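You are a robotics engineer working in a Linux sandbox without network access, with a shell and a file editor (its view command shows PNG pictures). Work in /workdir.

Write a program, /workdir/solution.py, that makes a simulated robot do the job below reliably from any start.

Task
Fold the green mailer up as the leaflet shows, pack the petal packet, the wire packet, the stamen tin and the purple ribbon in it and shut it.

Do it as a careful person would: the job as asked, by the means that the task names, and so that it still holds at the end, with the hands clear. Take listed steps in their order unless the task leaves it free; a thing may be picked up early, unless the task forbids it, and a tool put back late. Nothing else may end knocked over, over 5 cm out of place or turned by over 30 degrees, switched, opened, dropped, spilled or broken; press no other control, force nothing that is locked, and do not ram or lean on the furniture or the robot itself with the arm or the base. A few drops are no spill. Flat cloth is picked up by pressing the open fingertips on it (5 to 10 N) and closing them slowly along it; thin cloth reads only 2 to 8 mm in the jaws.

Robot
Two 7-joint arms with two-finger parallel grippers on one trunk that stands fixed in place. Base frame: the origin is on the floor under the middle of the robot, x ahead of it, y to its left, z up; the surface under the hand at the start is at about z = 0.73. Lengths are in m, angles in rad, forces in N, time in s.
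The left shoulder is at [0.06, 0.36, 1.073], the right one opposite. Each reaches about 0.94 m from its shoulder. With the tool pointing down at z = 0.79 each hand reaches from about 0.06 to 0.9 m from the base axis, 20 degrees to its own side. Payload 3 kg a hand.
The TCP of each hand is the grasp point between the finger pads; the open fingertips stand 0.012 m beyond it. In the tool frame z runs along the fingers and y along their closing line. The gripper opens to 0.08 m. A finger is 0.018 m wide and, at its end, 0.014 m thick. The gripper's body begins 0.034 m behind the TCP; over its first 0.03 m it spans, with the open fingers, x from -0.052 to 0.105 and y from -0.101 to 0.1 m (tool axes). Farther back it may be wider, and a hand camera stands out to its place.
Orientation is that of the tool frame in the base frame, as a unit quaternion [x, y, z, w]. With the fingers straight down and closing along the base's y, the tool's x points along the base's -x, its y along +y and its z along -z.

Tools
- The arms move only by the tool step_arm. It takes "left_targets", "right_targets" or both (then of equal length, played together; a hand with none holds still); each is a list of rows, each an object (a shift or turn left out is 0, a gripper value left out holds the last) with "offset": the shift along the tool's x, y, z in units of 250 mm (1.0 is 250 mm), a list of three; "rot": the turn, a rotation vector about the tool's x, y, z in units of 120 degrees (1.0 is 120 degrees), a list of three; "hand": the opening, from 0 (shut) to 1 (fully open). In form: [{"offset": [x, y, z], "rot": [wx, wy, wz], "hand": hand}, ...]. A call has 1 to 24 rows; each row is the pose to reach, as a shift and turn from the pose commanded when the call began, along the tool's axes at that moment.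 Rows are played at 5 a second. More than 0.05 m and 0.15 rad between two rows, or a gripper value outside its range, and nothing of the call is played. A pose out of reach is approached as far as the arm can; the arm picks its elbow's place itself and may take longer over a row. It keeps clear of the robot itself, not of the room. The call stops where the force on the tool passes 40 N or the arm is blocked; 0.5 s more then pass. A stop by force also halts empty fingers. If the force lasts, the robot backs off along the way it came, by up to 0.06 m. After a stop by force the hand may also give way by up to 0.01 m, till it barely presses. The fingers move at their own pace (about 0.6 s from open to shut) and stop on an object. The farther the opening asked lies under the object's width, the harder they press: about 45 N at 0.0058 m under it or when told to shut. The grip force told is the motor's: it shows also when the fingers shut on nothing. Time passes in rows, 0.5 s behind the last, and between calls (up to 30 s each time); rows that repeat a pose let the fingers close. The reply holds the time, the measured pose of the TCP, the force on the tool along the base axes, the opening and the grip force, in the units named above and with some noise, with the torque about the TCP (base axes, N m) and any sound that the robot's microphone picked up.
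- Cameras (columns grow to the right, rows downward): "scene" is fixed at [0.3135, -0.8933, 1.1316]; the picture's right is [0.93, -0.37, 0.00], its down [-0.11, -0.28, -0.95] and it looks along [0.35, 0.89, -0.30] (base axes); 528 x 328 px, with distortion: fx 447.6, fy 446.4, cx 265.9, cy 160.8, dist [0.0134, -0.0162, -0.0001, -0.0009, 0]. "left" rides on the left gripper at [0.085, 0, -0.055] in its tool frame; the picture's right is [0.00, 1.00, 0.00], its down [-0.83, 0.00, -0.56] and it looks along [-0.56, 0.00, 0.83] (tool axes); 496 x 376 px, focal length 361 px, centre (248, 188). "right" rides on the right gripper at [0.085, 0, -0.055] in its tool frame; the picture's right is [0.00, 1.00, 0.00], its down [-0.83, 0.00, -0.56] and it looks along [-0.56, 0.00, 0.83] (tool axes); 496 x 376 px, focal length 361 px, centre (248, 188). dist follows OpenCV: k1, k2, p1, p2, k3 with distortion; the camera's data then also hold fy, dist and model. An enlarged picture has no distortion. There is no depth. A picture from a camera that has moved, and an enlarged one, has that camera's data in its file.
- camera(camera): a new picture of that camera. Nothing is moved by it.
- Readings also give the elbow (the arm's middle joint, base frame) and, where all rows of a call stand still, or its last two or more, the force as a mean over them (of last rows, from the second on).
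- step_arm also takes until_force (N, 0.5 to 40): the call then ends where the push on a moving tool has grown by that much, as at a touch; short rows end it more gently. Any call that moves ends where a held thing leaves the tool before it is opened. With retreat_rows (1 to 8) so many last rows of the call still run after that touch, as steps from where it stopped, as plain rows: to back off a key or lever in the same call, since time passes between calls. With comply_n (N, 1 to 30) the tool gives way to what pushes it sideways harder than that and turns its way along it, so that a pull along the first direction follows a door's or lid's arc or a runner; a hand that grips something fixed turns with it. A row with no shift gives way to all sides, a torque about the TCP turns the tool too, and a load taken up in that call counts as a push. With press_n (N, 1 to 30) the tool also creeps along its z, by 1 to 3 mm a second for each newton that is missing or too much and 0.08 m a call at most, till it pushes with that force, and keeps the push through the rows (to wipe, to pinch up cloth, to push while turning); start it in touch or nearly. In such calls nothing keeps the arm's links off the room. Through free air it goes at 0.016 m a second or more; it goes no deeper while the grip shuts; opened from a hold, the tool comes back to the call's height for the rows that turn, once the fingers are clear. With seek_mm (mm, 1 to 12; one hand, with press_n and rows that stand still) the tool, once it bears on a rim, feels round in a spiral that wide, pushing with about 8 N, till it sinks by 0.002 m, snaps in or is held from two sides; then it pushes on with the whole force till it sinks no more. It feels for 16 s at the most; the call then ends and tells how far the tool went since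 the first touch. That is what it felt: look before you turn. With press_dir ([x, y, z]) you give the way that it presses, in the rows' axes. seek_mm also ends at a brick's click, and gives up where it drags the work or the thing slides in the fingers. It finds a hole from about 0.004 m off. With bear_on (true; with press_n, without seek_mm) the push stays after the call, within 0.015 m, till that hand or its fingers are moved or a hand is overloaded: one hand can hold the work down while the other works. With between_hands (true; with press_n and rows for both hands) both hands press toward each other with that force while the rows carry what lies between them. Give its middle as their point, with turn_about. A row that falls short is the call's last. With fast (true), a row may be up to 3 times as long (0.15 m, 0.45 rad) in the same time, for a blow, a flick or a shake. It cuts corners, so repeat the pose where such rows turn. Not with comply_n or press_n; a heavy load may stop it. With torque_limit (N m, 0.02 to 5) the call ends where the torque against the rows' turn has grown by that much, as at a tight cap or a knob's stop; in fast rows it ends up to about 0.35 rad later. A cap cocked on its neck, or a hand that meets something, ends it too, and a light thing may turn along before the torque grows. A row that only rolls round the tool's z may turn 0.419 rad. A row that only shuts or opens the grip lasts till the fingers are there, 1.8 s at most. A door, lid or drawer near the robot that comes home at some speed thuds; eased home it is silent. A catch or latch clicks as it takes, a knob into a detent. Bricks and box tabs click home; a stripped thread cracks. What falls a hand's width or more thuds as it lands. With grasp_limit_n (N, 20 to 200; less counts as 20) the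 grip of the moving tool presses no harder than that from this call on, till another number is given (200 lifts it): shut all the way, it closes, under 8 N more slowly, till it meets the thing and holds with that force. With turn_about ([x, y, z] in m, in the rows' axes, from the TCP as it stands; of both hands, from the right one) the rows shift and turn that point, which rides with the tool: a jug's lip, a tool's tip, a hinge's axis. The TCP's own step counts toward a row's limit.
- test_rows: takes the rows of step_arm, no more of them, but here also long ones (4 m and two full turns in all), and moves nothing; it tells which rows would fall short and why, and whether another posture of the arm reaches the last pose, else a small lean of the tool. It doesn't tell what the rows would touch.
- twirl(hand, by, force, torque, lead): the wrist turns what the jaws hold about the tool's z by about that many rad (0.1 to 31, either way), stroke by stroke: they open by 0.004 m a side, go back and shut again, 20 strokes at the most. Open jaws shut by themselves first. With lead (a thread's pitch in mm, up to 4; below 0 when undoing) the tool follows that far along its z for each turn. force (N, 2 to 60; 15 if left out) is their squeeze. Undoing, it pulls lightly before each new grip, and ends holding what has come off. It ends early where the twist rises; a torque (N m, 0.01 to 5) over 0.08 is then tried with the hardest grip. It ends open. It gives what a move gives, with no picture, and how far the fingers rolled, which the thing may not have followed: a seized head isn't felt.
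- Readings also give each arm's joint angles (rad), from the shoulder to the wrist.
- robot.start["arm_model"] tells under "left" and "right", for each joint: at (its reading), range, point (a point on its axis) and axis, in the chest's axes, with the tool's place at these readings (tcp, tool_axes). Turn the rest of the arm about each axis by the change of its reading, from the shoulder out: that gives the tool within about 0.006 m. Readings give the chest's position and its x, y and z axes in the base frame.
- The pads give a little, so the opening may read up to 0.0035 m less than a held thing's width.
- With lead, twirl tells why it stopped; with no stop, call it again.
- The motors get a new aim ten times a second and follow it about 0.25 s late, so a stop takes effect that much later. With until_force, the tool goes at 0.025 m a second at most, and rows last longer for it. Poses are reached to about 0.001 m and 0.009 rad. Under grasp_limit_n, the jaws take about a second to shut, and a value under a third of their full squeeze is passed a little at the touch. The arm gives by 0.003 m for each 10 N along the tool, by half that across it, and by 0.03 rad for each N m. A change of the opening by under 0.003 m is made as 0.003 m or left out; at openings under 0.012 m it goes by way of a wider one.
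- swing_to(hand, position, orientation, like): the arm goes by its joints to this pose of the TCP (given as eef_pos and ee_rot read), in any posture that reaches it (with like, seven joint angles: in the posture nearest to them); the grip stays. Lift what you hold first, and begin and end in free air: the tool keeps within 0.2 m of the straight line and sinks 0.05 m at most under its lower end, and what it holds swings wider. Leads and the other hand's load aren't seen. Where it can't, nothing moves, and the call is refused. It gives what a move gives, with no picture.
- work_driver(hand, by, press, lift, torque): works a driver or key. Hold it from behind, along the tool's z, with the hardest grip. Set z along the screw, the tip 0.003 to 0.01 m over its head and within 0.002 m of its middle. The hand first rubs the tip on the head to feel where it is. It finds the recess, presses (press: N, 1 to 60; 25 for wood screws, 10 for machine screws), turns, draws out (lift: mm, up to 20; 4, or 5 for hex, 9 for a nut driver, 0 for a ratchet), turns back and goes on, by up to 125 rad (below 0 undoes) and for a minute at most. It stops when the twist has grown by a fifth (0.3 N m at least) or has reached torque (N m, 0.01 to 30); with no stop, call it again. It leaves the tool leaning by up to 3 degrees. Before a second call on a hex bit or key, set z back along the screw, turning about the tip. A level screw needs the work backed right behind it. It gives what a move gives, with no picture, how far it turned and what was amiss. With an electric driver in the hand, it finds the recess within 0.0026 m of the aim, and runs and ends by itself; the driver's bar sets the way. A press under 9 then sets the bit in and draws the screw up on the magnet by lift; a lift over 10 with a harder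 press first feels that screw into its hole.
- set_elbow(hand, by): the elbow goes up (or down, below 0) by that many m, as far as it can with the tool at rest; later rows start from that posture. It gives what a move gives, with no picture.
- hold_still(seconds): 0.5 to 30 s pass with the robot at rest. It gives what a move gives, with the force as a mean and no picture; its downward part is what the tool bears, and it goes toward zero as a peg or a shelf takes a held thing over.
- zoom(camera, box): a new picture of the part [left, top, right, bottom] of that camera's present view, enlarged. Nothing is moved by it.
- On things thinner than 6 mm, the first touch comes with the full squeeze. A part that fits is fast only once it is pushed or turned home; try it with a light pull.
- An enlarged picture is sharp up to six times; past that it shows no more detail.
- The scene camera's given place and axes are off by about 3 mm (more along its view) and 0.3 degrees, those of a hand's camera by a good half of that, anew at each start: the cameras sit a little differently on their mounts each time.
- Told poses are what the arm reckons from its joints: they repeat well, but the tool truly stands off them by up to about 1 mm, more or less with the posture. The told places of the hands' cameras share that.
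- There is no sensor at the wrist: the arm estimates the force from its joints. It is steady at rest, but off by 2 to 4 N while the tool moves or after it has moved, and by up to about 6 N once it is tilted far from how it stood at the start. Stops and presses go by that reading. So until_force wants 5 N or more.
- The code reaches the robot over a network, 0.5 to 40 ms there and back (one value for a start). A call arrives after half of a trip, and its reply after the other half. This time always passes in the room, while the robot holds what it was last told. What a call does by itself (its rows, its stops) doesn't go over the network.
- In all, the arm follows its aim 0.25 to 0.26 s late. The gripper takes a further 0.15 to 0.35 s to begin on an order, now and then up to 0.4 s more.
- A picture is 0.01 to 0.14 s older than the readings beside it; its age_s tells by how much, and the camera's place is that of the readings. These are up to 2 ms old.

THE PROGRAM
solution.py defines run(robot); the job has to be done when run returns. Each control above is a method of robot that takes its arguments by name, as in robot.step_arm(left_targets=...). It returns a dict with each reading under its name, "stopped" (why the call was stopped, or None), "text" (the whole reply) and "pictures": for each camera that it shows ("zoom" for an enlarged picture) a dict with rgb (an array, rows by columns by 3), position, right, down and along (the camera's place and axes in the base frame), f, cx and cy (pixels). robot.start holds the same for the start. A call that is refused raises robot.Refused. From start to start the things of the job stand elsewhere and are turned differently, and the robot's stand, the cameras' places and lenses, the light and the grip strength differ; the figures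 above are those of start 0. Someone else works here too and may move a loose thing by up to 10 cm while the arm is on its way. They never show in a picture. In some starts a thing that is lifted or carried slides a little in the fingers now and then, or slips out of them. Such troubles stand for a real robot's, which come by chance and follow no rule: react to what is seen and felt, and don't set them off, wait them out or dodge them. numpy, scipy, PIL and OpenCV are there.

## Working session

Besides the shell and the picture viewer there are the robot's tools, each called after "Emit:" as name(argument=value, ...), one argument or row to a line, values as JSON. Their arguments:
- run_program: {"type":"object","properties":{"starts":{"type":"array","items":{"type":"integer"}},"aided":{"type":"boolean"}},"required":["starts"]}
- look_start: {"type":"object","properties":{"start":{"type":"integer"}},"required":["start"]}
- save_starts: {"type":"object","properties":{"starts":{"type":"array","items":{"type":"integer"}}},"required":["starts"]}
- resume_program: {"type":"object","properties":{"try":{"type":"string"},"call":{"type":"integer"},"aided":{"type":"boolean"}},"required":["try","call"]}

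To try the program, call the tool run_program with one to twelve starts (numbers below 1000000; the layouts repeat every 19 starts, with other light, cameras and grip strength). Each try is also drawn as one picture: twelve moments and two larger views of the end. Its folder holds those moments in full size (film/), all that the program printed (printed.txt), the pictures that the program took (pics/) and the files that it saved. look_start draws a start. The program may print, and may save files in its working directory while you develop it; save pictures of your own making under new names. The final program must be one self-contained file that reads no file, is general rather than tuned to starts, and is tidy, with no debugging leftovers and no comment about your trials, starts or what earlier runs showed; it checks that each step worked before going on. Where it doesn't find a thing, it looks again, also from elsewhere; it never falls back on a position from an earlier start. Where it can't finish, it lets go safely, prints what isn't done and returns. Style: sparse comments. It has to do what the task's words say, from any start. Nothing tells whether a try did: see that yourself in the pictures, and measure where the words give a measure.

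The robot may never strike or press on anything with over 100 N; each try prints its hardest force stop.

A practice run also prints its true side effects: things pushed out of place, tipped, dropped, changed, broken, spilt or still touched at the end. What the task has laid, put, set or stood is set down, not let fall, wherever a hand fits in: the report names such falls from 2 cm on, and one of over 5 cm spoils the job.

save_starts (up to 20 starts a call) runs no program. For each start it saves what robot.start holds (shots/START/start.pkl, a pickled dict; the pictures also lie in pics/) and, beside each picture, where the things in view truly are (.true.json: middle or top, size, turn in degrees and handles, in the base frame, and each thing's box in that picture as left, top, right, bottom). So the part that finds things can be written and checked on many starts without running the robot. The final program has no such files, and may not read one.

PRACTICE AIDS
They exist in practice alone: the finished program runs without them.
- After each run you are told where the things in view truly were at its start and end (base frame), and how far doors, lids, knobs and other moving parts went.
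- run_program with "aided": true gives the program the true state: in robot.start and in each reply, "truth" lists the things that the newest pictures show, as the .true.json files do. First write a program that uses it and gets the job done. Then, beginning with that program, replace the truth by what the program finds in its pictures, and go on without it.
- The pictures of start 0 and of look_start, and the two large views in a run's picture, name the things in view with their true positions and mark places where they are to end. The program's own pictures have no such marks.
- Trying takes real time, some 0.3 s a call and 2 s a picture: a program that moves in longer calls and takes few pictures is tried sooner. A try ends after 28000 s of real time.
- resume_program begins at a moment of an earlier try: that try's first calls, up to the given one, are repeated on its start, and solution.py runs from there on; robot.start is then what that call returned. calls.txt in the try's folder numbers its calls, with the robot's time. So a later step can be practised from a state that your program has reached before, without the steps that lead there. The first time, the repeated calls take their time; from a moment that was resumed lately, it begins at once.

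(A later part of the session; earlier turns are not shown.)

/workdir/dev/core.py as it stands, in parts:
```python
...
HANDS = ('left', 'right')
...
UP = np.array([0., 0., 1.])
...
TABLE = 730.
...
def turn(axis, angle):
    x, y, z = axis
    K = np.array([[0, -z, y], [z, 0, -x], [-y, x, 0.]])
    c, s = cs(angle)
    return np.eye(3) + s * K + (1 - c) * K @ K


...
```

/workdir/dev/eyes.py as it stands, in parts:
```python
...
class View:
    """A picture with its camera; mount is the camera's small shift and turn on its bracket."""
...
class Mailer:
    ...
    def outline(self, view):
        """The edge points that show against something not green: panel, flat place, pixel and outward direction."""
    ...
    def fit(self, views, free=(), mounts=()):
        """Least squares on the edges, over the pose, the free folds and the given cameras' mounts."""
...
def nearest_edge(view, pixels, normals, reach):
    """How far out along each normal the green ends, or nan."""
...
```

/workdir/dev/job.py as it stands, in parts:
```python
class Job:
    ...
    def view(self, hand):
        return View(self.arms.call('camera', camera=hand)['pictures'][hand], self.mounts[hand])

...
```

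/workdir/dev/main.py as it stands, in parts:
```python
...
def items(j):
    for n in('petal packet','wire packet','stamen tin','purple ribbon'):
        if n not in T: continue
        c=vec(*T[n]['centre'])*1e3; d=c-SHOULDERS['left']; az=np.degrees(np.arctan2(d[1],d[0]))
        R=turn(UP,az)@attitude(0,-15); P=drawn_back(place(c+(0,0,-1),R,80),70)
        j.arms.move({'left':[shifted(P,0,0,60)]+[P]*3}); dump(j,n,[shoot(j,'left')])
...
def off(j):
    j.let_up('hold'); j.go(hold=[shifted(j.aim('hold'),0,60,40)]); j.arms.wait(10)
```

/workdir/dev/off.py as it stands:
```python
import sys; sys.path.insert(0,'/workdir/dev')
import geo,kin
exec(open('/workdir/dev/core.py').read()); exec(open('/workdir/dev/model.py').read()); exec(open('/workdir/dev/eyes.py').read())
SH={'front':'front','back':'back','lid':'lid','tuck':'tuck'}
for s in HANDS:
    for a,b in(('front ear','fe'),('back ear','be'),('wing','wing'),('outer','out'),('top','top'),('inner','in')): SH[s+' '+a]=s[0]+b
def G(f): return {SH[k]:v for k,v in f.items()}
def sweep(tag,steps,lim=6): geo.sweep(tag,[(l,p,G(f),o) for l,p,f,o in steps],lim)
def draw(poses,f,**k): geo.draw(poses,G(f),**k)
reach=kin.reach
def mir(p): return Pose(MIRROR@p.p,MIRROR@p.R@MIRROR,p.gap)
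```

```bash
cd /workdir; dev/lg 078_start10 26 190; dev/lg 078_start11 44 170
```

```text
=== 078_start10
[95]   press L[0,0,1]w2.9/25N R[2,4,6]w0.0/19N off(1.4,0.4,0.5) 
[96]   press L[0,-1,1]w2.9/24N R[3,4,14]w0.0/19N off(1.4,0.4,0.5) 
[97]   press L[1,-2,0]w2.9/25N R[4,5,18]w0.0/19N off(1.4,0.4,0.5) 
[98]   crease_back L[-1,2,5]w2.9/24N R[6,-1,17]w0.0/20N off(100.3,1.0,-1.5) tilt104 front=-0 back=102 lid=2
[100]   crease_back L[0,-2,0]w2.9/24N R[6,0,17]w0.0/19N off(39.9,1.0,-1.5) tilt58 front=24 back=55 lid=3
[101]   let_up L[-1,0,1]w2.9/25N R[0,0,1]w0.0/19N off(41.3,1.9,-0.5) tilt58 
    q r[-0.5,-0.2,0.1,2.4,0.3,1.1,-2.1]
    twisted left[1.1, 0.7, -0.3, 1.9, -1.7, -0.0, 1.1]
[103]   crease_back L[1,0,2]w2.9/25N off(1.1,0.3,0.1) front=64 back=51
    twisted left[1.1, 0.7, -0.3, 1.9, -1.7, -0.0, 1.1]
[104]   release_front L[1,0,1] off(2.8,1.0,-0.4) tilt3 front=34
    twisted left[1.2, 0.5, -0.3, 2.1, -1.6, 0.0, 1.0]
[105]   release_front L[2,0,1] off(2.0,1.3,-0.6) 
[105] == hoist L[2,0,1] off(2.0,1.3,-0.6) 
    q l[0.6,0.0,0.0,2.2,0.3,0.8,-1.2] r[-0.5,-0.2,0.1,2.4,0.3,1.1,-2.1]
[108] == snap off(0.0,0.0,0.0) 
[109]   overfold_front L[-1,0,2] off(0.3,0.1,0.1) 
[110]   pin L[0,0,2] R[1,2,1] off(0.4,0.0,0.1) 
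[111]   pin L[0,0,2] R[2,0,1] off(0.4,0.0,0.1) 
[112]   press L[0,0,2] R[0,3,9] off(0.4,0.0,0.1) 
[113]   press L[0,0,2] R[0,3,17] off(0.4,0.0,0.1) 
[114]   press L[0,0,2] R[1,4,22] off(0.4,0.0,0.1) 
[115]   overfold_front L[-1,-1,1] R[0,3,22] off(0.4,0.0,0.1) 
    > 116 stopped in row 15 (right hand): the force on the tool passed its limit at 40 N (the readings are from after the stop); the commanded pose is now the measured one
[116]   overfold_front L[1,1,6] R[0,0,3] off(4.7,-0.3,-2.1) front=137 lfe=-5 rfe=-5
[116] SETBACK a hand was stopped: stopped in row 15 (right hand): the force on the tool passed its limit at 40 N (the readin L[1,1,6] R[0,0,3] off(4.7,-0.3,-2.1) 
=== 078_start11
[156]   raise_side L[0,0,3]w2.9/27N R[-1,-1,-2]w0.0/21N off(-0.5,0.5,-0.2) 
[157]   raise_side L[-1,-1,-2]w2.9/27N R[-1,-1,-3]w0.0/21N off(0.6,5.6,-0.3) tilt8 front=81 lbe=-39 lo=2
[158]   raise_side L[-1,0,-1]w2.9/27N R[1,0,0]w0.0/22N off(0.7,5.3,-0.1) tilt8 
[159]   raise_side L[0,1,8]w2.9/28N R[0,-2,0]w0.0/21N off(1.1,-0.6,-0.0) front=88
[160]   raise_side L[1,-1,8]w2.9/27N R[0,-3,1]w0.0/21N off(1.1,-0.9,-0.1) 
[160] == side1 L[1,-1,8]w2.9/27N R[0,-3,1]w0.0/21N off(1.1,-0.9,-0.1) 
[161]   lock_side L[1,0,8]w2.9/27N R[1,0,-2] off(0.7,-1.0,-0.2) 
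[162]   st L[0,0,9]w2.9/27N R[0,-1,-2] off(0.7,-1.1,-0.1) 
[163]   st L[1,-3,8]w2.9/27N R[0,-2,-2] off(0.7,-1.1,-0.1) 
[164]   st L[0,-1,9]w2.9/28N R[-1,-1,-3] off(0.6,-1.1,-0.2) 
[165]   st L[0,-1,9]w2.9/28N R[-1,-2,-1] off(0.6,-1.1,-0.2) 
[166]   press L[1,-1,9]w2.9/28N R[-1,-1,-1] off(0.6,-1.1,-0.2) 
[167]   press L[0,0,10]w2.9/27N R[2,0,4] off(0.4,-1.2,-0.2) 
[168]   press L[2,-2,9]w2.9/28N R[1,0,9] off(0.4,-1.2,-0.2) 
[169]   press L[2,-2,10]w2.9/28N R[2,1,14] off(0.5,-1.2,-0.2) 
[170]   st L[1,0,9]w2.9/27N R[0,0,-1] off(0.4,-1.2,-0.2) 
[171]   st L[1,0,9]w2.9/28N R[1,0,-2] off(0.6,-1.1,-0.2) 
[172]   st L[1,-1,9]w2.9/27N R[-1,-2,-2] off(0.6,-1.1,-0.2) 
[173]   press L[1,-1,9]w2.9/28N R[0,-1,-2] off(0.6,-1.1,-0.2) 
[174]   press L[2,-1,9]w2.9/27N R[1,-2,2] off(0.6,-1.1,-0.2) 
[175]   press L[1,0,10]w2.9/27N R[3,-2,8] off(0.5,-1.1,-0.2) 
[176]   press L[3,-2,9]w2.9/28N R[3,-2,12] off(0.4,-1.1,-0.2) 
[177]   st L[1,-1,9]w2.9/28N R[-2,-1,-2] off(0.4,-1.1,-0.2) 
[178]   st L[1,0,9]w2.9/27N R[-1,0,-2] off(0.4,-1.1,-0.2) rfe=88
[179]   st L[1,-1,8]w2.9/28N R[-1,0,-2] off(0.4,-1.1,-0.2) rfe=86
[180]   press L[0,-1,9]w2.9/28N R[0,-1,-1] off(0.4,-1.1,-0.2) 
[181]   press L[1,-2,9]w2.9/28N R[1,-1,2] off(0.4,-1.2,-0.2) 
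[182]   press L[1,-1,9]w2.9/27N R[4,0,9] off(0.2,-1.4,-0.4) 
[183]   st L[1,-2,8]w2.9/27N R[0,0,-1] off(0.4,-1.1,-0.2) 
[184]   st L[1,-1,9]w2.9/27N R[-1,-1,0] off(0.4,-1.1,-0.2) rfe=89
[185]   st L[1,-1,9]w2.9/27N R[0,-1,-2] off(0.4,-1.1,-0.2) rfe=86
[186]   press L[1,-2,9]w2.9/27N R[-1,-1,-2] off(0.3,-1.1,-0.1) 
[187]   press L[1,-1,8]w2.9/28N R[0,0,4] off(0.3,-1.1,-0.1) 
[188]   press L[2,-1,9]w2.9/28N R[1,-2,8] off(0.2,-1.1,-0.1) 
[189]   press L[2,-1,9]w2.9/28N R[2,-1,10] off(0.2,-1.1,-0.1) 
[190]   st L[0,0,9]w2.9/28N R[-1,-1,-3] off(0.1,-1.1,-0.3) 
[191]   st L[1,-2,8]w2.9/28N R[-1,-2,-2] off(0.3,-1.1,-0.1) rfe=90
[192]   st L[1,-2,8]w2.9/28N R[1,-4,-1] off(0.3,-1.1,-0.1) rfe=86
[193]   press L[1,-2,8]w2.9/28N R[0,-4,-2] off(0.3,-1.1,-0.1) 
[194]   press L[2,-1,7]w2.9/28N R[2,-4,2] off(-0.2,-1.4,-0.3) 
[195]   press L[1,-1,9]w2.9/28N R[3,-3,7] off(-0.2,-1.4,-0.3) 
[196]   press L[3,-2,7]w2.9/27N R[3,-4,12] off(-0.3,-1.4,-0.3) 
[197]   st L[1,0,7]w2.9/27N R[1,-1,-1] off(-0.2,-1.2,-0.3) 
[197] SETBACK the tabs did not click L[1,0,7]w2.9/27N R[1,-1,-1] off(-0.2,-1.2,-0.3) 
```

```bash
cd /workdir; dev/lg 078_start16 8 250; dev/lg 078_start4 10 250; grep -n -B14 "purple ribbon at" runs/078_start6/log.txt | cut -c1-200; grep -c "SQ" runs/078*/log.txt; grep -h "SQ\|== pinch" runs/078*/log.txt | cut -c1-100
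```

```text
=== 078_start16
    q l[0.9,0.1,-0.3,2.1,0.4,0.8,-1.3] r[-0.4,-0.0,0.1,2.2,0.3,1.1,-2.0]
[208] == snap off(0.0,0.0,0.0) 
[209]   pack off(-0.1,0.1,-0.1) 
[211]   pack L[0,1,-1] off(0.0,0.1,0.0) 
[213]   pack L[1,2,-2] off(0.0,0.1,0.0) 
    > 214 stopped in row 3 (left hand): the force on the tool changed by as much as was asked; the commanded pose now lies on the row's line, as far along as the tool got
[214]   pack L[1,2,1] off(0.0,0.1,0.0) 
[214] SETBACK a hand was stopped: stopped in row 3 (left hand): the force on the tool changed by as much as was asked; the c L[1,2,1] off(0.0,0.1,0.0) 
=== 078_start4
[257]   pack L[2,-1,0] off(0.6,-0.3,-0.0) 
petal packet at [ -1.4 -49.4  12. ] tilt 0 yaw 180
[260]   pack L[2,-1,-1] off(0.6,-0.3,-0.0) 
[261]   pack L[3,0,-1] off(0.6,0.1,-0.0) 
[263]   pack L[3,-1,-1] off(0.6,0.1,-0.0) 
[264]   pack L[2,-1,0] off(0.6,0.1,-0.0) 
[265]   pack L[2,-1,0]w25.4/22N off(0.6,0.1,-0.0) 
    > 266 stopped in row 3 (left hand): the held thing left the tool; the commanded pose is now the measured one
[266]   pack L[1,-1,-1]w0.0/15N off(0.6,0.1,-0.0) 
[266] SETBACK a hand was stopped: stopped in row 3 (left hand): the held thing left the tool; the commanded pose is now the  L[1,-1,-1]w0.0/15N off(0.6,0.1,-0.0) 
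256-    twisted left[0.7, 0.5, -0.6, 2.4, 1.1, 0.3, -0.8]
257-[251]   pack t=466 L[1,-2,-1] off(-0.1,0.3,-0.2) 
258-    twisted left[0.6, 0.6, -0.5, 2.4, 1.2, 0.3, -0.9]
259-[252]   pack t=467 L[1,-1,0] off(-0.1,0.3,-0.2) 
260-    twisted left[0.6, 0.6, -0.5, 2.4, 1.2, 0.3, -0.9]
261-[253]   pack t=469 L[1,-1,0]w0.0/22N off(-0.1,0.3,-0.2) 
262-    twisted left[0.7, 0.5, -0.6, 2.4, 1.0, 0.3, -0.7]
263-[254]   pack t=470 L[1,-2,-1]w0.0/22N off(-0.1,0.3,-0.2) 
264-[255]   pack t=473 L[0,0,-2]w0.0/23N off(0.0,0.0,0.0) 
265-[257]   pack t=476 L[-2,0,0]w0.0/22N off(-0.1,0.2,-0.2) 
266-[258]   pack t=478 L[0,-1,0]w0.0/22N off(-0.2,0.2,-0.1) 
267-[258] at berth t=478 L[0,-1,0]w0.0/22N off(-0.2,0.2,-0.1) 
268-[259]   pack t=479 L[0,-1,0] off(-0.2,0.2,-0.1) 
269-[260]   pack t=481 L[0,-1,0] off(-0.1,0.0,-0.1) 
270:purple ribbon at [111.4 619.9  15. ] tilt 0 yaw 9
runs/078_start10/log.txt:4
runs/078_start11/log.txt:4
runs/078_start16/log.txt:2
runs/078_start18/log.txt:2
runs/078_start4/log.txt:2
runs/078_start6/log.txt:2
SQ (7, 11)
SQ (4, 9)
SQ (4, 9)
SQ (5, 12)
[75] == pinch t=110 off(0.0,0.0,0.0) 
SQ (5, 12)
SQ (7, 11)
SQ (4, 9)
SQ (5, 12)
[64] == pinch t=94 off(0.0,0.0,0.0) 
SQ (7, 11)
SQ (4, 9)
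[42] == pinch t=56 off(0.0,0.0,0.0) 
SQ (4, 9)
SQ (5, 12)
[46] == pinch t=68 off(0.0,0.0,0.0) 
SQ (4, 9)
SQ (5, 12)
[42] == pinch t=63 off(0.0,0.0,0.0) 
SQ (7, 11)
SQ (4, 9)
[41] == pinch t=62 off(0.0,0.0,0.0) 
```

View /workdir/runs/078_start18/film.png

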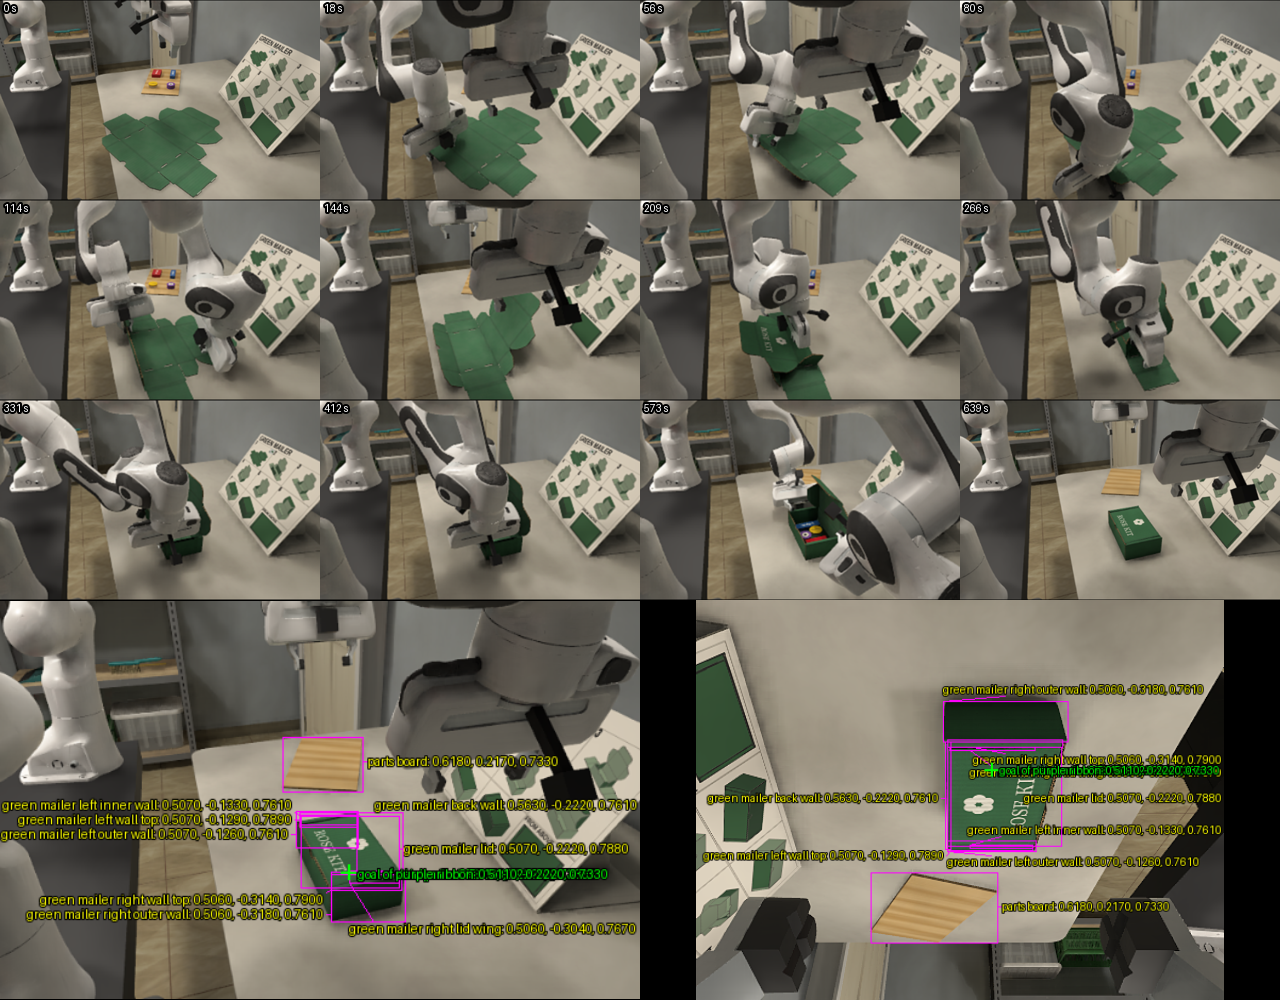

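```bash
cd /workdir
cat dev/x7.py; ls runs/078_start18/*.pkl | wc -l; python3 - <<'E'
import pickle,glob
for f in sorted(glob.glob('/workdir/runs/078_start18/snap*.pkl')):
    s=pickle.load(open(f,'rb')); print(f[-6:-4],s['tag'],[h for h,_ in s['pics']],{k:round(v) for k,v in s['folds'].items() if abs(v)>3 and s['live'][k]})
E
```

```text
def trial(self,tilt,squeeze,N,n,more=0,top=10):
    self.side = 'left' if np.linalg.norm((self.box.origin - SHOULDERS['left'])[:2]) < 740 else 'right'
    gap, v = 65, -40
    def tq():
        t=self.flip()@self.box.axes.T@vec(*self.arms.reply[self.side+'_wrist_torque']); return t[1]*(-1 if self.side=='left' else 1)
    def pitch(): 
        R=self.where('work').R; return np.degrees(np.arctan2(-R[0,2],-R[2,2]))
    def st(): 
        f=T['front wall']['now']; return 'F%.0f,%.0f w%.1f/%.0f f%.1f slip%.1f u%.1f'%(*(self.force('work')-F0)[[0,2]],self.where('work').gap,self.arms.reply[self.side+'_finger_force'],f,(self.where('work').p+self.where('work').R@vec(0,self.where('work').gap/2,12))[2]-level-58*cs(f)[1],(self.box.axes.T[:2,:2]@(true_pose()[0]-self.box.origin[:2]))[0])
    def before_edge(u, z):
        return at_height(place((u, v, 0), attitude(90, -2.4), gap, (0, gap / 2, 12)), z)
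    self.go(work=self.over('work', before_edge(-121, 25), 30) + [before_edge(-121, 4)])
    self.press('work', 5, 10)
    level = tip_corners(self.where('work'), (-1,))[:, 2].min() - CARD
    self.go(1.5, work=[before_edge(-119, level + .6), before_edge(-113.2, level + .6)])
    F0=self.force('work'); M0=tq(); way = self.downward('work')
    def rolled(angle,sq):
        heel = vec(gap - 100.2, v, level) + (depth + .06 * angle) * way
        return place(heel, attitude(90, angle), gap - sq, (0, -gap / 2 - 13, 12))
    depth=N/4
    self.go(1.3, work=[rolled(tilt,0)])
    depth += np.clip((N + F0[2] - self.force('work')[2]) / 2.8, 1, 5)
    self.go(1.3, work=[rolled(tilt,0)])
    o='t%.1f s%d+%d N%d n%d'%(tilt,squeeze,more,N,n)
    try:
        self.go(work=[rolled(tilt,squeeze)], grasp_limit_n=20); o+=' | '+st()
        self.go(work=[rolled(tilt+(top-tilt)*t,squeeze+more*t) for t in np.arange(1,n+1)/n]); o+=' | '+st()
        self.arms.wait(1); o+=' | '+st()
        self.go(work=[rolled(a,squeeze+more) for a in(5,0)])
        self.go(work=[rolled(0,-2)]); self.go(work=[shifted(rolled(-1.1,-2),0,0,depth+12)])
    except Setback as e: o+=' STOP'; self.stand_by(self.side)
    print(o+' end%.1f'%T['front wall']['now'])
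    if T['front wall']['now']>.5:
        self.go(work=[at_height(place((-95,v,0),attitude(90),0),z) for z in(20,5)]); self.press('work',8); self.let_up('work')
    self.go(work=[shifted(self.aim('work'),0,0,20)]); shoot(self,self.side); adopt_truth(self)
def s1(j):
    j.stand_by(*HANDS); shoot(j,'left')
    for a in CASES: trial(j,*a)
CASES=[(-2,7,22,12),(-2,7,22,3),(-2,7,22,6,4),(-2,4,22,3),(-2,10,22,3),(-2,4,16,3,4),(-1.1,7,22,3)]
32
01 calib ['left', 'right', 'right', 'left', 'right', 'left'] {}
02 both ['left', 'right'] {}
03 both ['left', 'right'] {}
04 both ['left', 'right'] {}
05 both ['left', 'right'] {}
06 both ['left', 'right'] {'left front ear': -5}
07 both ['left', 'right'] {'left back ear': -40, 'right back ear': -40}
08 one ['right', 'right'] {'front': 88, 'back': 94, 'left front ear': -5, 'left back ear': -40, 'right front ear': -5}
09 one ['right', 'right'] {'front': 88, 'back': 87, 'left front ear': -5, 'left back ear': -40, 'right front ear': -5}
10 one ['right', 'right'] {'front': 88, 'back': 87, 'left front ear': -5, 'left back ear': -40, 'right front ear': 86}
11 one ['right', 'right'] {'front': 88, 'back': 88, 'left front ear': -5, 'left back ear': -38, 'right front ear': 90}
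12 both ['left', 'right'] {'left back ear': -38, 'right back ear': 90, 'right outer': 90, 'right top': 88, 'right inner': 91}
13 one ['left', 'left'] {'front': 88, 'back': 89, 'left back ear': 91, 'right front ear': 90, 'right back ear': 90, 'right outer': 90, 'right top': 88, 'right inner': 91}
14 one ['left', 'left'] {'front': 88, 'back': 90, 'left front ear': 86, 'right front ear': 90, 'right back ear': 90, 'right outer': 90, 'right top': 88, 'right inner': 91}
15 both ['left', 'right'] {'left back ear': 90, 'left outer': 90, 'left top': 87, 'right back ear': 90, 'right outer': 90, 'right top': 88}
16 survey ['left'] {'back': 90, 'right front ear': 90, 'right back ear': 90, 'right outer': 90, 'right top': 88, 'right inner': 91}
17 petal packet ['left'] {'back': 90, 'right front ear': 90, 'right back ear': 90, 'right outer': 90, 'right top': 88, 'right inner': 91}
18 boxview ['right'] {'front': 89, 'left front ear': 90, 'left back ear': 90, 'left outer': 90, 'left top': 87, 'left inner': 93}
19 packed ['left', 'right'] {'front': 89, 'left front ear': 90, 'left top': 87, 'right front ear': 90, 'right top': 88, 'right inner': 91}
20 wire packet ['left'] {'back': 90, 'right front ear': 90, 'right back ear': 90, 'right outer': 90, 'right top': 88, 'right inner': 91}
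21 boxview ['right'] {'front': 89, 'left front ear': 90, 'left back ear': 90, 'left outer': 90, 'left top': 87, 'left inner': 93}
22 packed ['left', 'right'] {'front': 89, 'left front ear': 90, 'left top': 87, 'right front ear': 90, 'right top': 88, 'right inner': 91}
23 stamen tin ['left'] {'left back ear': 90, 'left outer': 90, 'left top': 87, 'left inner': 93, 'right top': 88}
24 boxview ['right'] {'front': 89, 'left front ear': 90, 'left back ear': 90, 'left outer': 90, 'left top': 87, 'left inner': 93}
25 packed ['left', 'right'] {'front': 89, 'left front ear': 90, 'left top': 87, 'right front ear': 90, 'right top': 88, 'right inner': 91}
26 purple ribbon ['left'] {'left front ear': 90, 'left back ear': 90, 'left outer': 90, 'left top': 87, 'left inner': 93, 'right top': 88}
27 boxview ['right'] {'front': 89, 'left front ear': 90, 'left back ear': 90, 'left outer': 90, 'left top': 87, 'left inner': 93}
28 packed ['left', 'right'] {'front': 89, 'left front ear': 90, 'left top': 87, 'right front ear': 90, 'right top': 88, 'right inner': 91}
29 both ['left', 'right'] {'left back ear': 90, 'left outer': 90, 'left top': 87, 'right back ear': 90, 'right outer': 90, 'right top': 88}
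30 here ['left', 'right'] {'front': 90, 'back': 91, 'tuck': 52, 'left front ear': 90, 'right front ear': 90, 'right back ear': 90, 'right outer': 90, 'right top': 88, 'right inner': 91}
31 here ['left', 'right'] {'back': 90, 'left front ear': 90, 'left back ear': 90, 'left wing': 95, 'left outer': 90, 'left top': 94, 'left inner': 86, 'right back ear': 90, 'right wing': 95, 'right top': 88}
32 both ['left', 'right'] {'left back ear': 90, 'left wing': 95, 'left outer': 90, 'left top': 94, 'left inner': 86, 'right back ear': 90, 'right wing': 94, 'right outer': 90, 'right top': 88, 'right inner': 92}
```

```bash
cd /workdir; grep -h -A1 "raise_side" runs/078_start{6,16,18,4}/log.txt | grep -v "^--" | grep "raise_side" | cut -c1-140 | head -40; ls runs/078_start11/pics | tail -5
```

```text
[133]   raise_side t=267 L[0,-1,2]w3.0/31N R[1,-2,0]w0.0/25N off(-0.1,1.5,0.0) 
[134]   raise_side t=268 L[1,-2,0]w3.0/32N R[1,-2,0]w0.0/24N off(-0.3,4.7,-0.4) tilt11 front=81 lo=4 lt=2 li=2
[135]   raise_side t=270 L[1,-2,0]w3.0/31N R[2,0,0]w0.0/24N off(0.1,5.2,-0.3) tilt11 ro=2
[136]   raise_side t=272 L[0,0,2]w3.0/32N R[2,-2,0]w0.0/24N off(0.8,2.7,0.4) front=88 lo=1 ro=25 rt=10 ri=9
[137]   raise_side t=274 L[0,-1,1]w3.0/32N R[2,-1,2]w0.0/25N off(0.6,2.3,0.3) rfe=89 ro=82 rt=8 ri=8
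[174]   raise_side t=350 L[-1,-2,1]w0.0/24N R[2,0,1]w3.0/31N off(-0.4,0.2,-0.1) 
[175]   raise_side t=351 L[0,-2,0]w0.0/24N R[1,0,-1]w3.0/31N off(0.2,-5.7,0.1) tilt13 
[176]   raise_side t=353 L[-1,-2,0]w0.0/24N R[1,-1,-1]w3.0/31N off(0.2,-5.7,0.1) tilt13 
[177]   raise_side t=355 L[-1,-1,0]w0.0/24N R[0,-2,1]w3.0/32N off(0.4,-0.1,-0.2) lo=26 lt=10 li=9
[178]   raise_side t=357 L[-1,-1,2]w0.0/24N R[1,-1,0]w3.0/31N off(0.1,0.0,-0.0) lfe=89 lo=83 lt=8 li=7
[136]   raise_side t=260 L[-1,0,4]w2.7/43N R[1,2,-1]w0.0/29N off(-0.1,1.8,0.0) 
[137]   raise_side t=261 L[-1,0,0]w2.7/42N R[0,2,-1]w0.0/29N off(-0.3,4.6,-0.4) tilt11 front=82 lo=4 lt=2 li=2
[138]   raise_side t=263 L[0,1,0]w2.7/43N R[0,2,-2]w0.0/29N off(0.0,5.2,-0.3) tilt11 ro=2
[139]   raise_side t=264 L[-2,3,4]w2.7/42N R[1,1,-1]w0.0/29N off(0.4,2.9,0.3) front=88 lo=1 ro=25 rt=10 ri=9
[140]   raise_side t=267 L[0,2,3]w2.7/42N R[0,-1,-2]w0.0/29N off(0.4,2.1,0.3) rfe=89 ro=83 rt=7 ri=6
[187]   raise_side t=358 L[-1,0,2]w0.0/33N R[0,1,-2]w2.7/42N off(-1.2,-0.1,0.2) 
[188]   raise_side t=359 L[0,0,1]w0.0/33N R[0,1,-3]w2.7/43N off(-0.3,-7.0,0.3) tilt13 
[189]   raise_side t=361 L[1,0,0]w0.0/32N R[0,1,-3]w2.7/43N off(-0.3,-6.8,0.2) tilt13 
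[190]   raise_side t=362 L[0,3,1]w0.0/33N R[0,-2,-2]w2.7/42N off(0.1,-1.1,0.0) lo=24 lt=11 li=10
[191]   raise_side t=365 L[-1,1,1]w0.0/33N R[0,-2,-2]w2.7/42N off(0.1,-0.8,-0.0) lfe=89 lo=83 lt=8 li=7
[139]   raise_side t=277 L[0,-1,4]w2.9/21N R[1,0,0]w0.0/15N off(-0.3,0.8,0.1) 
[140]   raise_side t=278 L[-1,-1,1]w2.9/22N R[1,0,0]w0.0/14N off(-0.4,3.5,-0.4) tilt11 front=81 lo=4 lt=2 li=2
[141]   raise_side t=280 L[0,0,1]w2.9/21N R[1,1,0]w0.0/15N off(-0.2,4.0,-0.3) tilt11 ro=2
[142]   raise_side t=282 L[-1,1,4]w2.9/22N R[0,-2,0]w0.0/15N off(-0.2,1.1,0.1) front=88 lo=1 ro=26 rt=10 ri=9
[143]   raise_side t=284 L[-1,1,5]w2.9/22N R[0,1,0]w0.0/15N off(0.1,1.3,0.1) rfe=89 rbe=89 ro=84 rt=7 ri=6
[182]   raise_side t=366 L[0,0,2]w0.0/16N R[1,0,1]w2.9/22N off(-0.9,0.3,0.0) 
[183]   raise_side t=368 L[0,0,1]w0.0/16N R[0,2,0]w2.9/22N off(-0.3,-5.9,0.2) tilt13 
[184]   raise_side t=370 L[0,0,0]w0.0/16N R[0,2,0]w2.9/22N off(-0.3,-5.9,0.2) tilt13 
[185]   raise_side t=372 L[-1,1,1]w0.0/16N R[1,0,0]w2.9/22N off(-0.5,-0.8,-0.2) tilt1 lo=25 lt=10 li=9
[186]   raise_side t=374 L[0,1,1]w0.0/16N R[1,1,1]w2.9/21N off(-0.5,-0.2,-0.2) lfe=89 lo=84 lt=7 li=7
[136]   raise_side t=266 L[3,-1,0]w2.9/21N R[-2,-1,1]w0.0/17N off(-0.6,2.2,-0.2) 
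[137]   raise_side t=268 L[4,0,-3]w2.9/21N R[-2,-2,0]w0.0/17N off(-0.3,4.0,-0.4) tilt11 front=81 lo=4 lt=2 li=2
[138]   raise_side t=270 L[3,-1,-3]w2.9/22N R[-2,-2,-1]w0.0/17N off(-0.2,4.7,-0.4) tilt11 ro=2
[139]   raise_side t=271 L[2,2,2]e(-0.0,0.9,1.3|0.2)w2.9/21N R[0,-4,1]w0.0/17N off(0.2,3.0,0.3) front=88 lo=1 ro=23 rt=12 ri=11
[140]   raise_side t=274 L[4,-1,0]w2.9/22N R[-1,-1,1]w0.0/17N off(0.2,2.8,0.4) rfe=89 ro=82 rt=7 ri=7
[198]   raise_side t=382 L[2,0,-2]w0.0/15N R[-1,0,0]w2.9/21N off(-0.6,-0.2,0.2) 
[199]   raise_side t=384 L[2,0,-2]w0.0/16N R[-1,-2,1]w2.9/22N off(-0.1,-5.8,0.1) tilt12 
[200]   raise_side t=385 L[1,-1,-3]w0.0/15N R[-1,-2,0]w2.9/22N off(-0.1,-5.7,0.1) tilt12 
[201]   raise_side t=387 L[3,2,-3]w0.0/16N R[0,-2,-1]w2.9/22N off(0.3,-0.5,-0.2) lo=25 lt=10 li=9
[202]   raise_side t=389 L[3,1,-3]w0.0/15N R[-1,0,0]w2.9/21N off(0.2,-0.4,-0.1) lfe=89 lo=84 lt=8 li=7
234_left.png
235_right.json
235_right.png
236_scene.json
236_scene.png
```

```bash
cd /workdir; grep -h "TAB\|click" runs/078_start{6,16,18,4}/log.txt | sed 's/L\[.*off/off/; s/t=[0-9]*//' | cut -c1-110 | head -70
cat > dev/v1.py <<'E'
exec(open('/workdir/dev/off.py').read())
import pickle,glob,time,sys
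def load(run,n): return pickle.load(open('/workdir/runs/%s/snap%02d.pkl'%(run,n),'rb'))
def err(box,s):
    c,h=s['pose']; d=turn(UP,-h)[:2,:2]@(box.origin[:2]-c); return '(%.1f,%.1f,%.2f)'%(*d,box.heading-h)
def calibrate(run,use=range(6)):
    s=load(run,1); mounts={h:np.zeros(6) for h in HANDS}
    views=[View(p,mounts[h]) for i,(h,p) in enumerate(s['pics']) if i in use]
    c,h=s['pose']; box=Mailer((c[0]+4,c[1]-3,TABLE),h+1)
    box.fit(views); e0=err(box,s)
    box.fit(views,(),list(mounts.values()))
    return box,mounts,e0,s,views
def overlay(box,view,scale=1):
    im=cv2.resize(np.clip(view.rgb[...,::-1]*1.3,0,255).astype(np.uint8),None,fx=scale,fy=scale,interpolation=cv2.INTER_CUBIC)
    panel,_,px,nr=box.outline(view); hit=~np.isnan(nearest_edge(view,px,nr,2.5))
    for p,k in zip(px,hit): cv2.circle(im,tuple(np.round((p+.5)*scale-.5).astype(int).tolist()),1,(0,255,255) if k else (0,0,255),-1)
    return im
def tile(ims,n,f='/tmp/s.png'):
    H=max(i.shape[0] for i in ims); W=max(i.shape[1] for i in ims); ims=[np.pad(i,((0,H-i.shape[0]),(0,W-i.shape[1]),(0,0))) for i in ims]
    while len(ims)%n: ims.append(0*ims[0])
    cv2.imwrite(f,np.vstack([np.hstack(ims[i:i+n]) for i in range(0,len(ims),n)]))
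E
python3 - <<'E'
exec(open('/workdir/dev/v1.py').read())
for d in sorted(glob.glob('/workdir/runs/07[28]_*')):
    run=d.split('/')[-1]; t=time.time()
    box,m,e0,s,views=calibrate(run); t=time.time()-t
    o=''
    s2=load(run,2)
    for hs in((0,),(1,),(0,1)):
        b=Mailer((*s2['pose'][0],TABLE),s2['pose'][1]); b.folds.update(s2['folds']); b.fit([View(s2['pics'][i][1],m[s2['pics'][i][0]]) for i in hs],['front']); o+=' '+err(b,s2)
    print(run,e0,err(box,s),'|',o,m['left'].round(1),m['right'].round(1),'%.1fs'%t)
E
```

```text
[140]   seat_tabs  off(0.3,1.9,-0.0) rt=73 ri=99 TAB 81.6/89.2/73.4 w17.8
    > 142 heard: click, click
[142]   seat_tabs  off(0.3,1.4,-0.1) back=87 rt=82 ri=97 TAB 88.8/89.5/82.5 w12.6
[143]   press  off(0.3,1.3,-0.0) rt=85 ri=94 TAB 88.7/89.5/85.2 w12.6
[144]   press  off(0.3,1.3,-0.0) rt=87 ri=92 TAB 88.8/89.5/87.4 w12.6
[145]   seat_tabs  off(0.3,1.4,-0.0)  TAB 88.8/89.5/87.5 w12.6
[146]   seat_tabs  off(0.2,1.3,-0.0)  TAB 88.8/89.5/87.5 w29.6
[180]   seat_tabs  off(0.1,0.4,-0.0) lo=90 lt=79 li=88 TAB 75.9/90.2/78.9 w19.6
[182]   seat_tabs  off(0.4,-1.1,-0.4) lt=69 li=110 TAB 88.5/90.4/68.6 w12.2
[183]   seat_tabs  off(0.6,-1.0,-0.3) li=108 TAB 87.8/89.8/69.6 w14.1
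[185]   seat_tabs  off(0.3,-1.0,-0.3)  TAB 87.4/89.9/69.5 w11.5
[186]   press  off(0.3,-1.0,-0.3)  TAB 87.3/89.8/69.6 w11.5
[187]   press  off(0.3,-1.0,-0.3)  TAB 87.3/89.8/69.8 w11.5
[188]   seat_tabs  off(0.3,-0.9,-0.3)  TAB 87.3/89.9/69.5 w11.5
[189]   seat_tabs  off(0.0,-0.9,-0.1) lt=72 TAB 89.9/90.0/71.9 w13.3
    > 190 heard: click, click
[191]   seat_tabs  off(-0.9,-0.8,0.0) lt=80 li=99 TAB 88.8/89.6/80.0 w12.2
[192]   press  off(-0.9,-0.8,0.0)  TAB 88.8/89.9/80.0 w12.2
[193]   press  off(-0.9,-0.8,0.0) lt=83 li=96 TAB 88.7/89.5/83.4 w12.2
[194]   press  off(-0.9,-0.7,0.0) lt=86 li=94 TAB 89.9/89.6/86.5 w12.2
[195]   seat_tabs  off(-0.9,-0.7,0.0)  TAB 89.6/89.6/86.6 w12.2
[196]   seat_tabs  off(-0.9,-0.9,-0.0)  TAB 88.7/89.5/86.6 w30.3
[283]   press  off(-0.9,-0.1,-0.1)  TAB 88.9/89.5/87.4 w3.0
[284]   press  off(-0.9,-0.2,-0.1) lt=94 li=87 TAB 88.9/89.5/87.4 w3.0
[285]   press  off(-0.9,-0.1,-0.1)  TAB 88.9/89.5/87.4 w3.0
[143]   seat_tabs  off(-0.2,2.2,0.1) rt=72 ri=101 TAB 82.6/89.3/72.4 w17.8
[144]   seat_tabs  off(-0.2,0.9,0.0) rt=70 ri=105 TAB 85.0/89.6/70.2 w12.6
[146]   seat_tabs  off(0.0,0.6,-0.1) ri=107 TAB 86.9/89.7/69.7 w14.3
[148]   seat_tabs  off(-0.2,0.9,0.0)  TAB 87.6/89.8/69.6 w12.2
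[149]   press  off(-0.2,0.9,0.0)  TAB 87.7/89.8/69.8 w12.2
[150]   press  off(-0.2,0.9,0.0)  TAB 87.6/89.8/69.8 w12.2
[151]   seat_tabs  off(-0.2,0.9,0.0)  TAB 87.7/89.8/69.7 w12.2
[152]   seat_tabs  off(-0.2,0.9,0.0) rt=73 TAB 89.9/89.9/73.0 w13.7
    > 153 heard: click, click
[154]   seat_tabs  off(-0.7,0.8,0.0) back=88 rt=80 ri=99 TAB 88.8/89.8/80.5 w12.0
[155]   press  off(-0.7,0.9,0.0) rt=82 ri=97 TAB 89.0/90.1/82.4 w12.0
[156]   press  off(-0.7,0.9,0.0) rt=89 ri=92 TAB 90.0/89.9/88.7 w12.0
[157]   press  off(-0.7,0.9,0.0)  TAB 89.9/90.1/89.1 w12.0
[158]   seat_tabs  off(-0.8,0.7,-0.1)  TAB 89.9/89.6/89.1 w12.0
[159]   seat_tabs  off(-0.6,0.6,-0.2)  TAB 88.8/89.5/88.0 w30.0
[194]   seat_tabs  off(0.1,-0.2,-0.0) lt=78 li=92 TAB 78.7/89.0/77.8 w18.3
[196]   seat_tabs  off(0.4,-0.2,-0.2) lt=70 li=107 TAB 86.4/89.7/69.7 w11.5
[197]   seat_tabs  off(0.1,-0.5,-0.0) lt=74 TAB 90.0/89.9/73.5 w12.4
    > 198 heard: click, click
[198]   seat_tabs  off(0.1,-0.3,0.0) lt=81 li=99 TAB 88.8/89.7/80.6 w12.4
[199]   press  off(-0.1,-0.3,-0.1)  TAB 88.8/89.7/80.7 w12.4
[200]   press  off(-0.1,-0.3,-0.1) lt=85 li=94 TAB 88.8/89.5/85.1 w12.4
[201]   press  off(-0.1,-0.3,-0.1) lt=88 li=92 TAB 88.9/89.5/87.9 w12.4
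[202]   seat_tabs  off(-0.1,-0.3,-0.1)  TAB 88.8/89.5/88.0 w12.4
[203]   seat_tabs  off(0.1,-0.3,-0.0)  TAB 88.8/89.5/88.0 w30.4
[145]   seat_tabs  off(-0.4,0.1,0.2) rt=84 ri=83 TAB 75.5/88.8/83.7 w20.3
[146]   seat_tabs  off(-0.2,-0.1,0.0) rt=73 ri=100 TAB 82.4/89.3/72.6 w14.4
[147]   seat_tabs  off(-0.2,-0.0,0.1)  TAB 83.0/89.4/72.1 w14.1
[148]   seat_tabs  off(-0.1,0.1,-0.0) rt=71 ri=104 TAB 84.3/89.5/70.7 w16.1
    > 150 heard: click, click
[150]   seat_tabs  off(-0.7,0.5,-0.1) rt=82 ri=98 TAB 88.7/89.7/81.6 w12.2
[151]   press  off(-0.7,0.5,-0.1) rt=85 ri=94 TAB 88.8/89.5/84.8 w12.2
[152]   press  off(-0.7,0.4,-0.0) rt=89 ri=91 TAB 89.8/89.5/89.0 w12.2
[153]   seat_tabs  off(-0.8,0.3,-0.1)  TAB 89.1/89.5/88.5 w12.2
[154]   seat_tabs  off(-1.3,-0.2,-0.3)  TAB 88.8/89.5/88.2 w30.2
[188]   seat_tabs  off(-0.7,0.8,0.3) lt=87 li=76 TAB 72.6/89.7/87.2 w22.0
[189]   seat_tabs  off(-0.7,0.4,0.3) lt=72 li=101 TAB 83.0/89.4/72.0 w14.3
[190]   seat_tabs  off(-0.7,0.4,0.3)  TAB 83.6/89.5/71.2 w13.7
[191]   seat_tabs  off(-0.9,0.7,0.6) lt=70 li=105 TAB 84.8/89.6/70.3 w15.8
[193]   seat_tabs  off(-1.1,-0.4,0.1) lo=90 li=107 TAB 86.2/90.2/69.0 w12.2
[194]   press  off(-1.1,-0.3,0.1)  TAB 86.2/89.8/69.6 w12.2
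[195]   press  off(-1.2,-0.4,0.0)  TAB 86.3/89.7/69.9 w12.2
[196]   press  off(-1.2,-0.4,0.0)  TAB 86.3/89.7/69.9 w12.2
[197]   seat_tabs  off(-1.2,-0.3,0.0)  TAB 86.3/89.9/69.5 w12.2
[198]   seat_tabs  off(-1.1,-0.4,0.1)  TAB 87.5/89.9/69.4 w15.2
072_start10 (-0.3,0.3,0.15) (-0.5,0.2,0.02) |  (-0.7,-0.2,-0.18) (-0.8,0.2,-0.11) (-0.6,0.1,-0.14) [ 1.7  0.7 -2.8  1.6 -1.4  0.3] [ 0.4  0.1 -0.7  0.1 -0.5 -0.1] 0.4s
072_start11 (-1.5,0.8,0.22) (-0.4,1.0,0.22) |  (-0.3,1.2,0.23) (-0.4,1.3,0.20) (-0.3,1.2,0.21) [ 0.7  0.4 -0.6  0.7 -0.6  0. ] [-0.8 -0.  -0.5 -0.2  0.6  0.3] 0.5s
072_start16 (0.2,1.0,0.16) (-0.0,1.1,0.07) |  (-0.0,0.7,0.04) (0.2,1.2,-0.02) (0.1,1.0,0.01) [ 1.1  0.3 -1.7  0.5 -0.8 -0.4] [ 0.6 -0.6  0.5 -0.7 -0.5  0.6] 0.4s
072_start18 (0.5,-2.4,0.01) (0.1,-1.3,0.10) |  (-0.2,-0.7,0.01) (-0.6,-1.7,0.07) (-0.4,-1.2,0.02) [-0.9  1.6  1.9  0.7  0.6 -0.1] [-0.1  1.2 -1.7  1.5  0.4  0.4] 0.4s
072_start4 (1.6,-0.2,0.18) (0.9,0.0,-0.14) |  (0.9,-0.2,-0.18) (1.0,-0.6,-0.23) (0.9,-0.4,-0.20) [-0.3  0.6  0.1  0.5  0.3 -0.8] [ 1.6  0.4  2.5  0.1 -1.8  0.1] 0.4s
072_start6 (0.3,1.1,0.06) (0.0,0.4,0.07) |  (-0.1,0.7,0.05) (0.3,0.7,0.11) (0.1,0.7,0.11) [-0.1 -0.1 -3.5  0.5  0.1 -0.2] [ 0.2 -0.3 -1.7 -0.2 -0.2 -0.3] 0.4s
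078_start10 (-0.3,0.3,0.14) (-0.6,0.3,0.02) |  (-0.9,0.1,-0.15) (-0.8,0.1,-0.08) (-0.7,0.1,-0.11) [ 1.7  0.7 -2.8  1.7 -1.4  0.2] [ 0.4  0.2 -0.6  0.1 -0.5 -0.2] 0.4s
078_start11 (-1.5,0.7,0.23) (-0.4,0.9,0.22) |  (0.0,0.8,0.19) (-0.2,0.6,0.17) (-0.1,0.7,0.17) [ 0.7  0.4 -0.7  0.7 -0.7 -0.1] [-0.7  0.  -0.6 -0.2  0.6  0.4] 0.4s
078_start16 (0.3,0.9,0.17) (-0.0,1.2,0.09) |  (-0.2,0.7,0.12) (0.1,0.9,0.06) (-0.0,0.8,0.09) [ 1.   0.1 -1.8  0.3 -0.8 -0.3] [ 0.7 -0.6  0.4 -0.6 -0.5  0.9] 0.4s
078_start18 (0.5,-2.4,-0.01) (-0.0,-1.1,0.10) |  (0.1,-0.4,-0.04) (0.1,-1.1,0.01) (0.1,-0.8,-0.01) [-1.   1.6  1.6  0.6  0.7  0. ] [-0.1  1.4 -1.6  1.5  0.5  0.4] 0.4s
078_start4 (1.6,-0.1,0.18) (1.0,0.0,-0.14) |  (0.6,0.4,-0.07) (1.3,-0.6,-0.10) (0.9,-0.2,-0.03) [-0.3  0.6  0.1  0.5  0.3 -0.8] [ 1.6  0.5  2.5  0.1 -1.9  0.1] 0.5s
078_start6 (0.4,1.1,0.05) (0.0,0.4,0.06) |  (-0.3,0.3,-0.04) (0.1,0.7,-0.01) (-0.1,0.5,-0.01) [-0.1 -0.1 -3.5  0.5  0.1 -0.2] [ 0.2 -0.3 -1.7 -0.2 -0.3 -0.4] 0.5s
```

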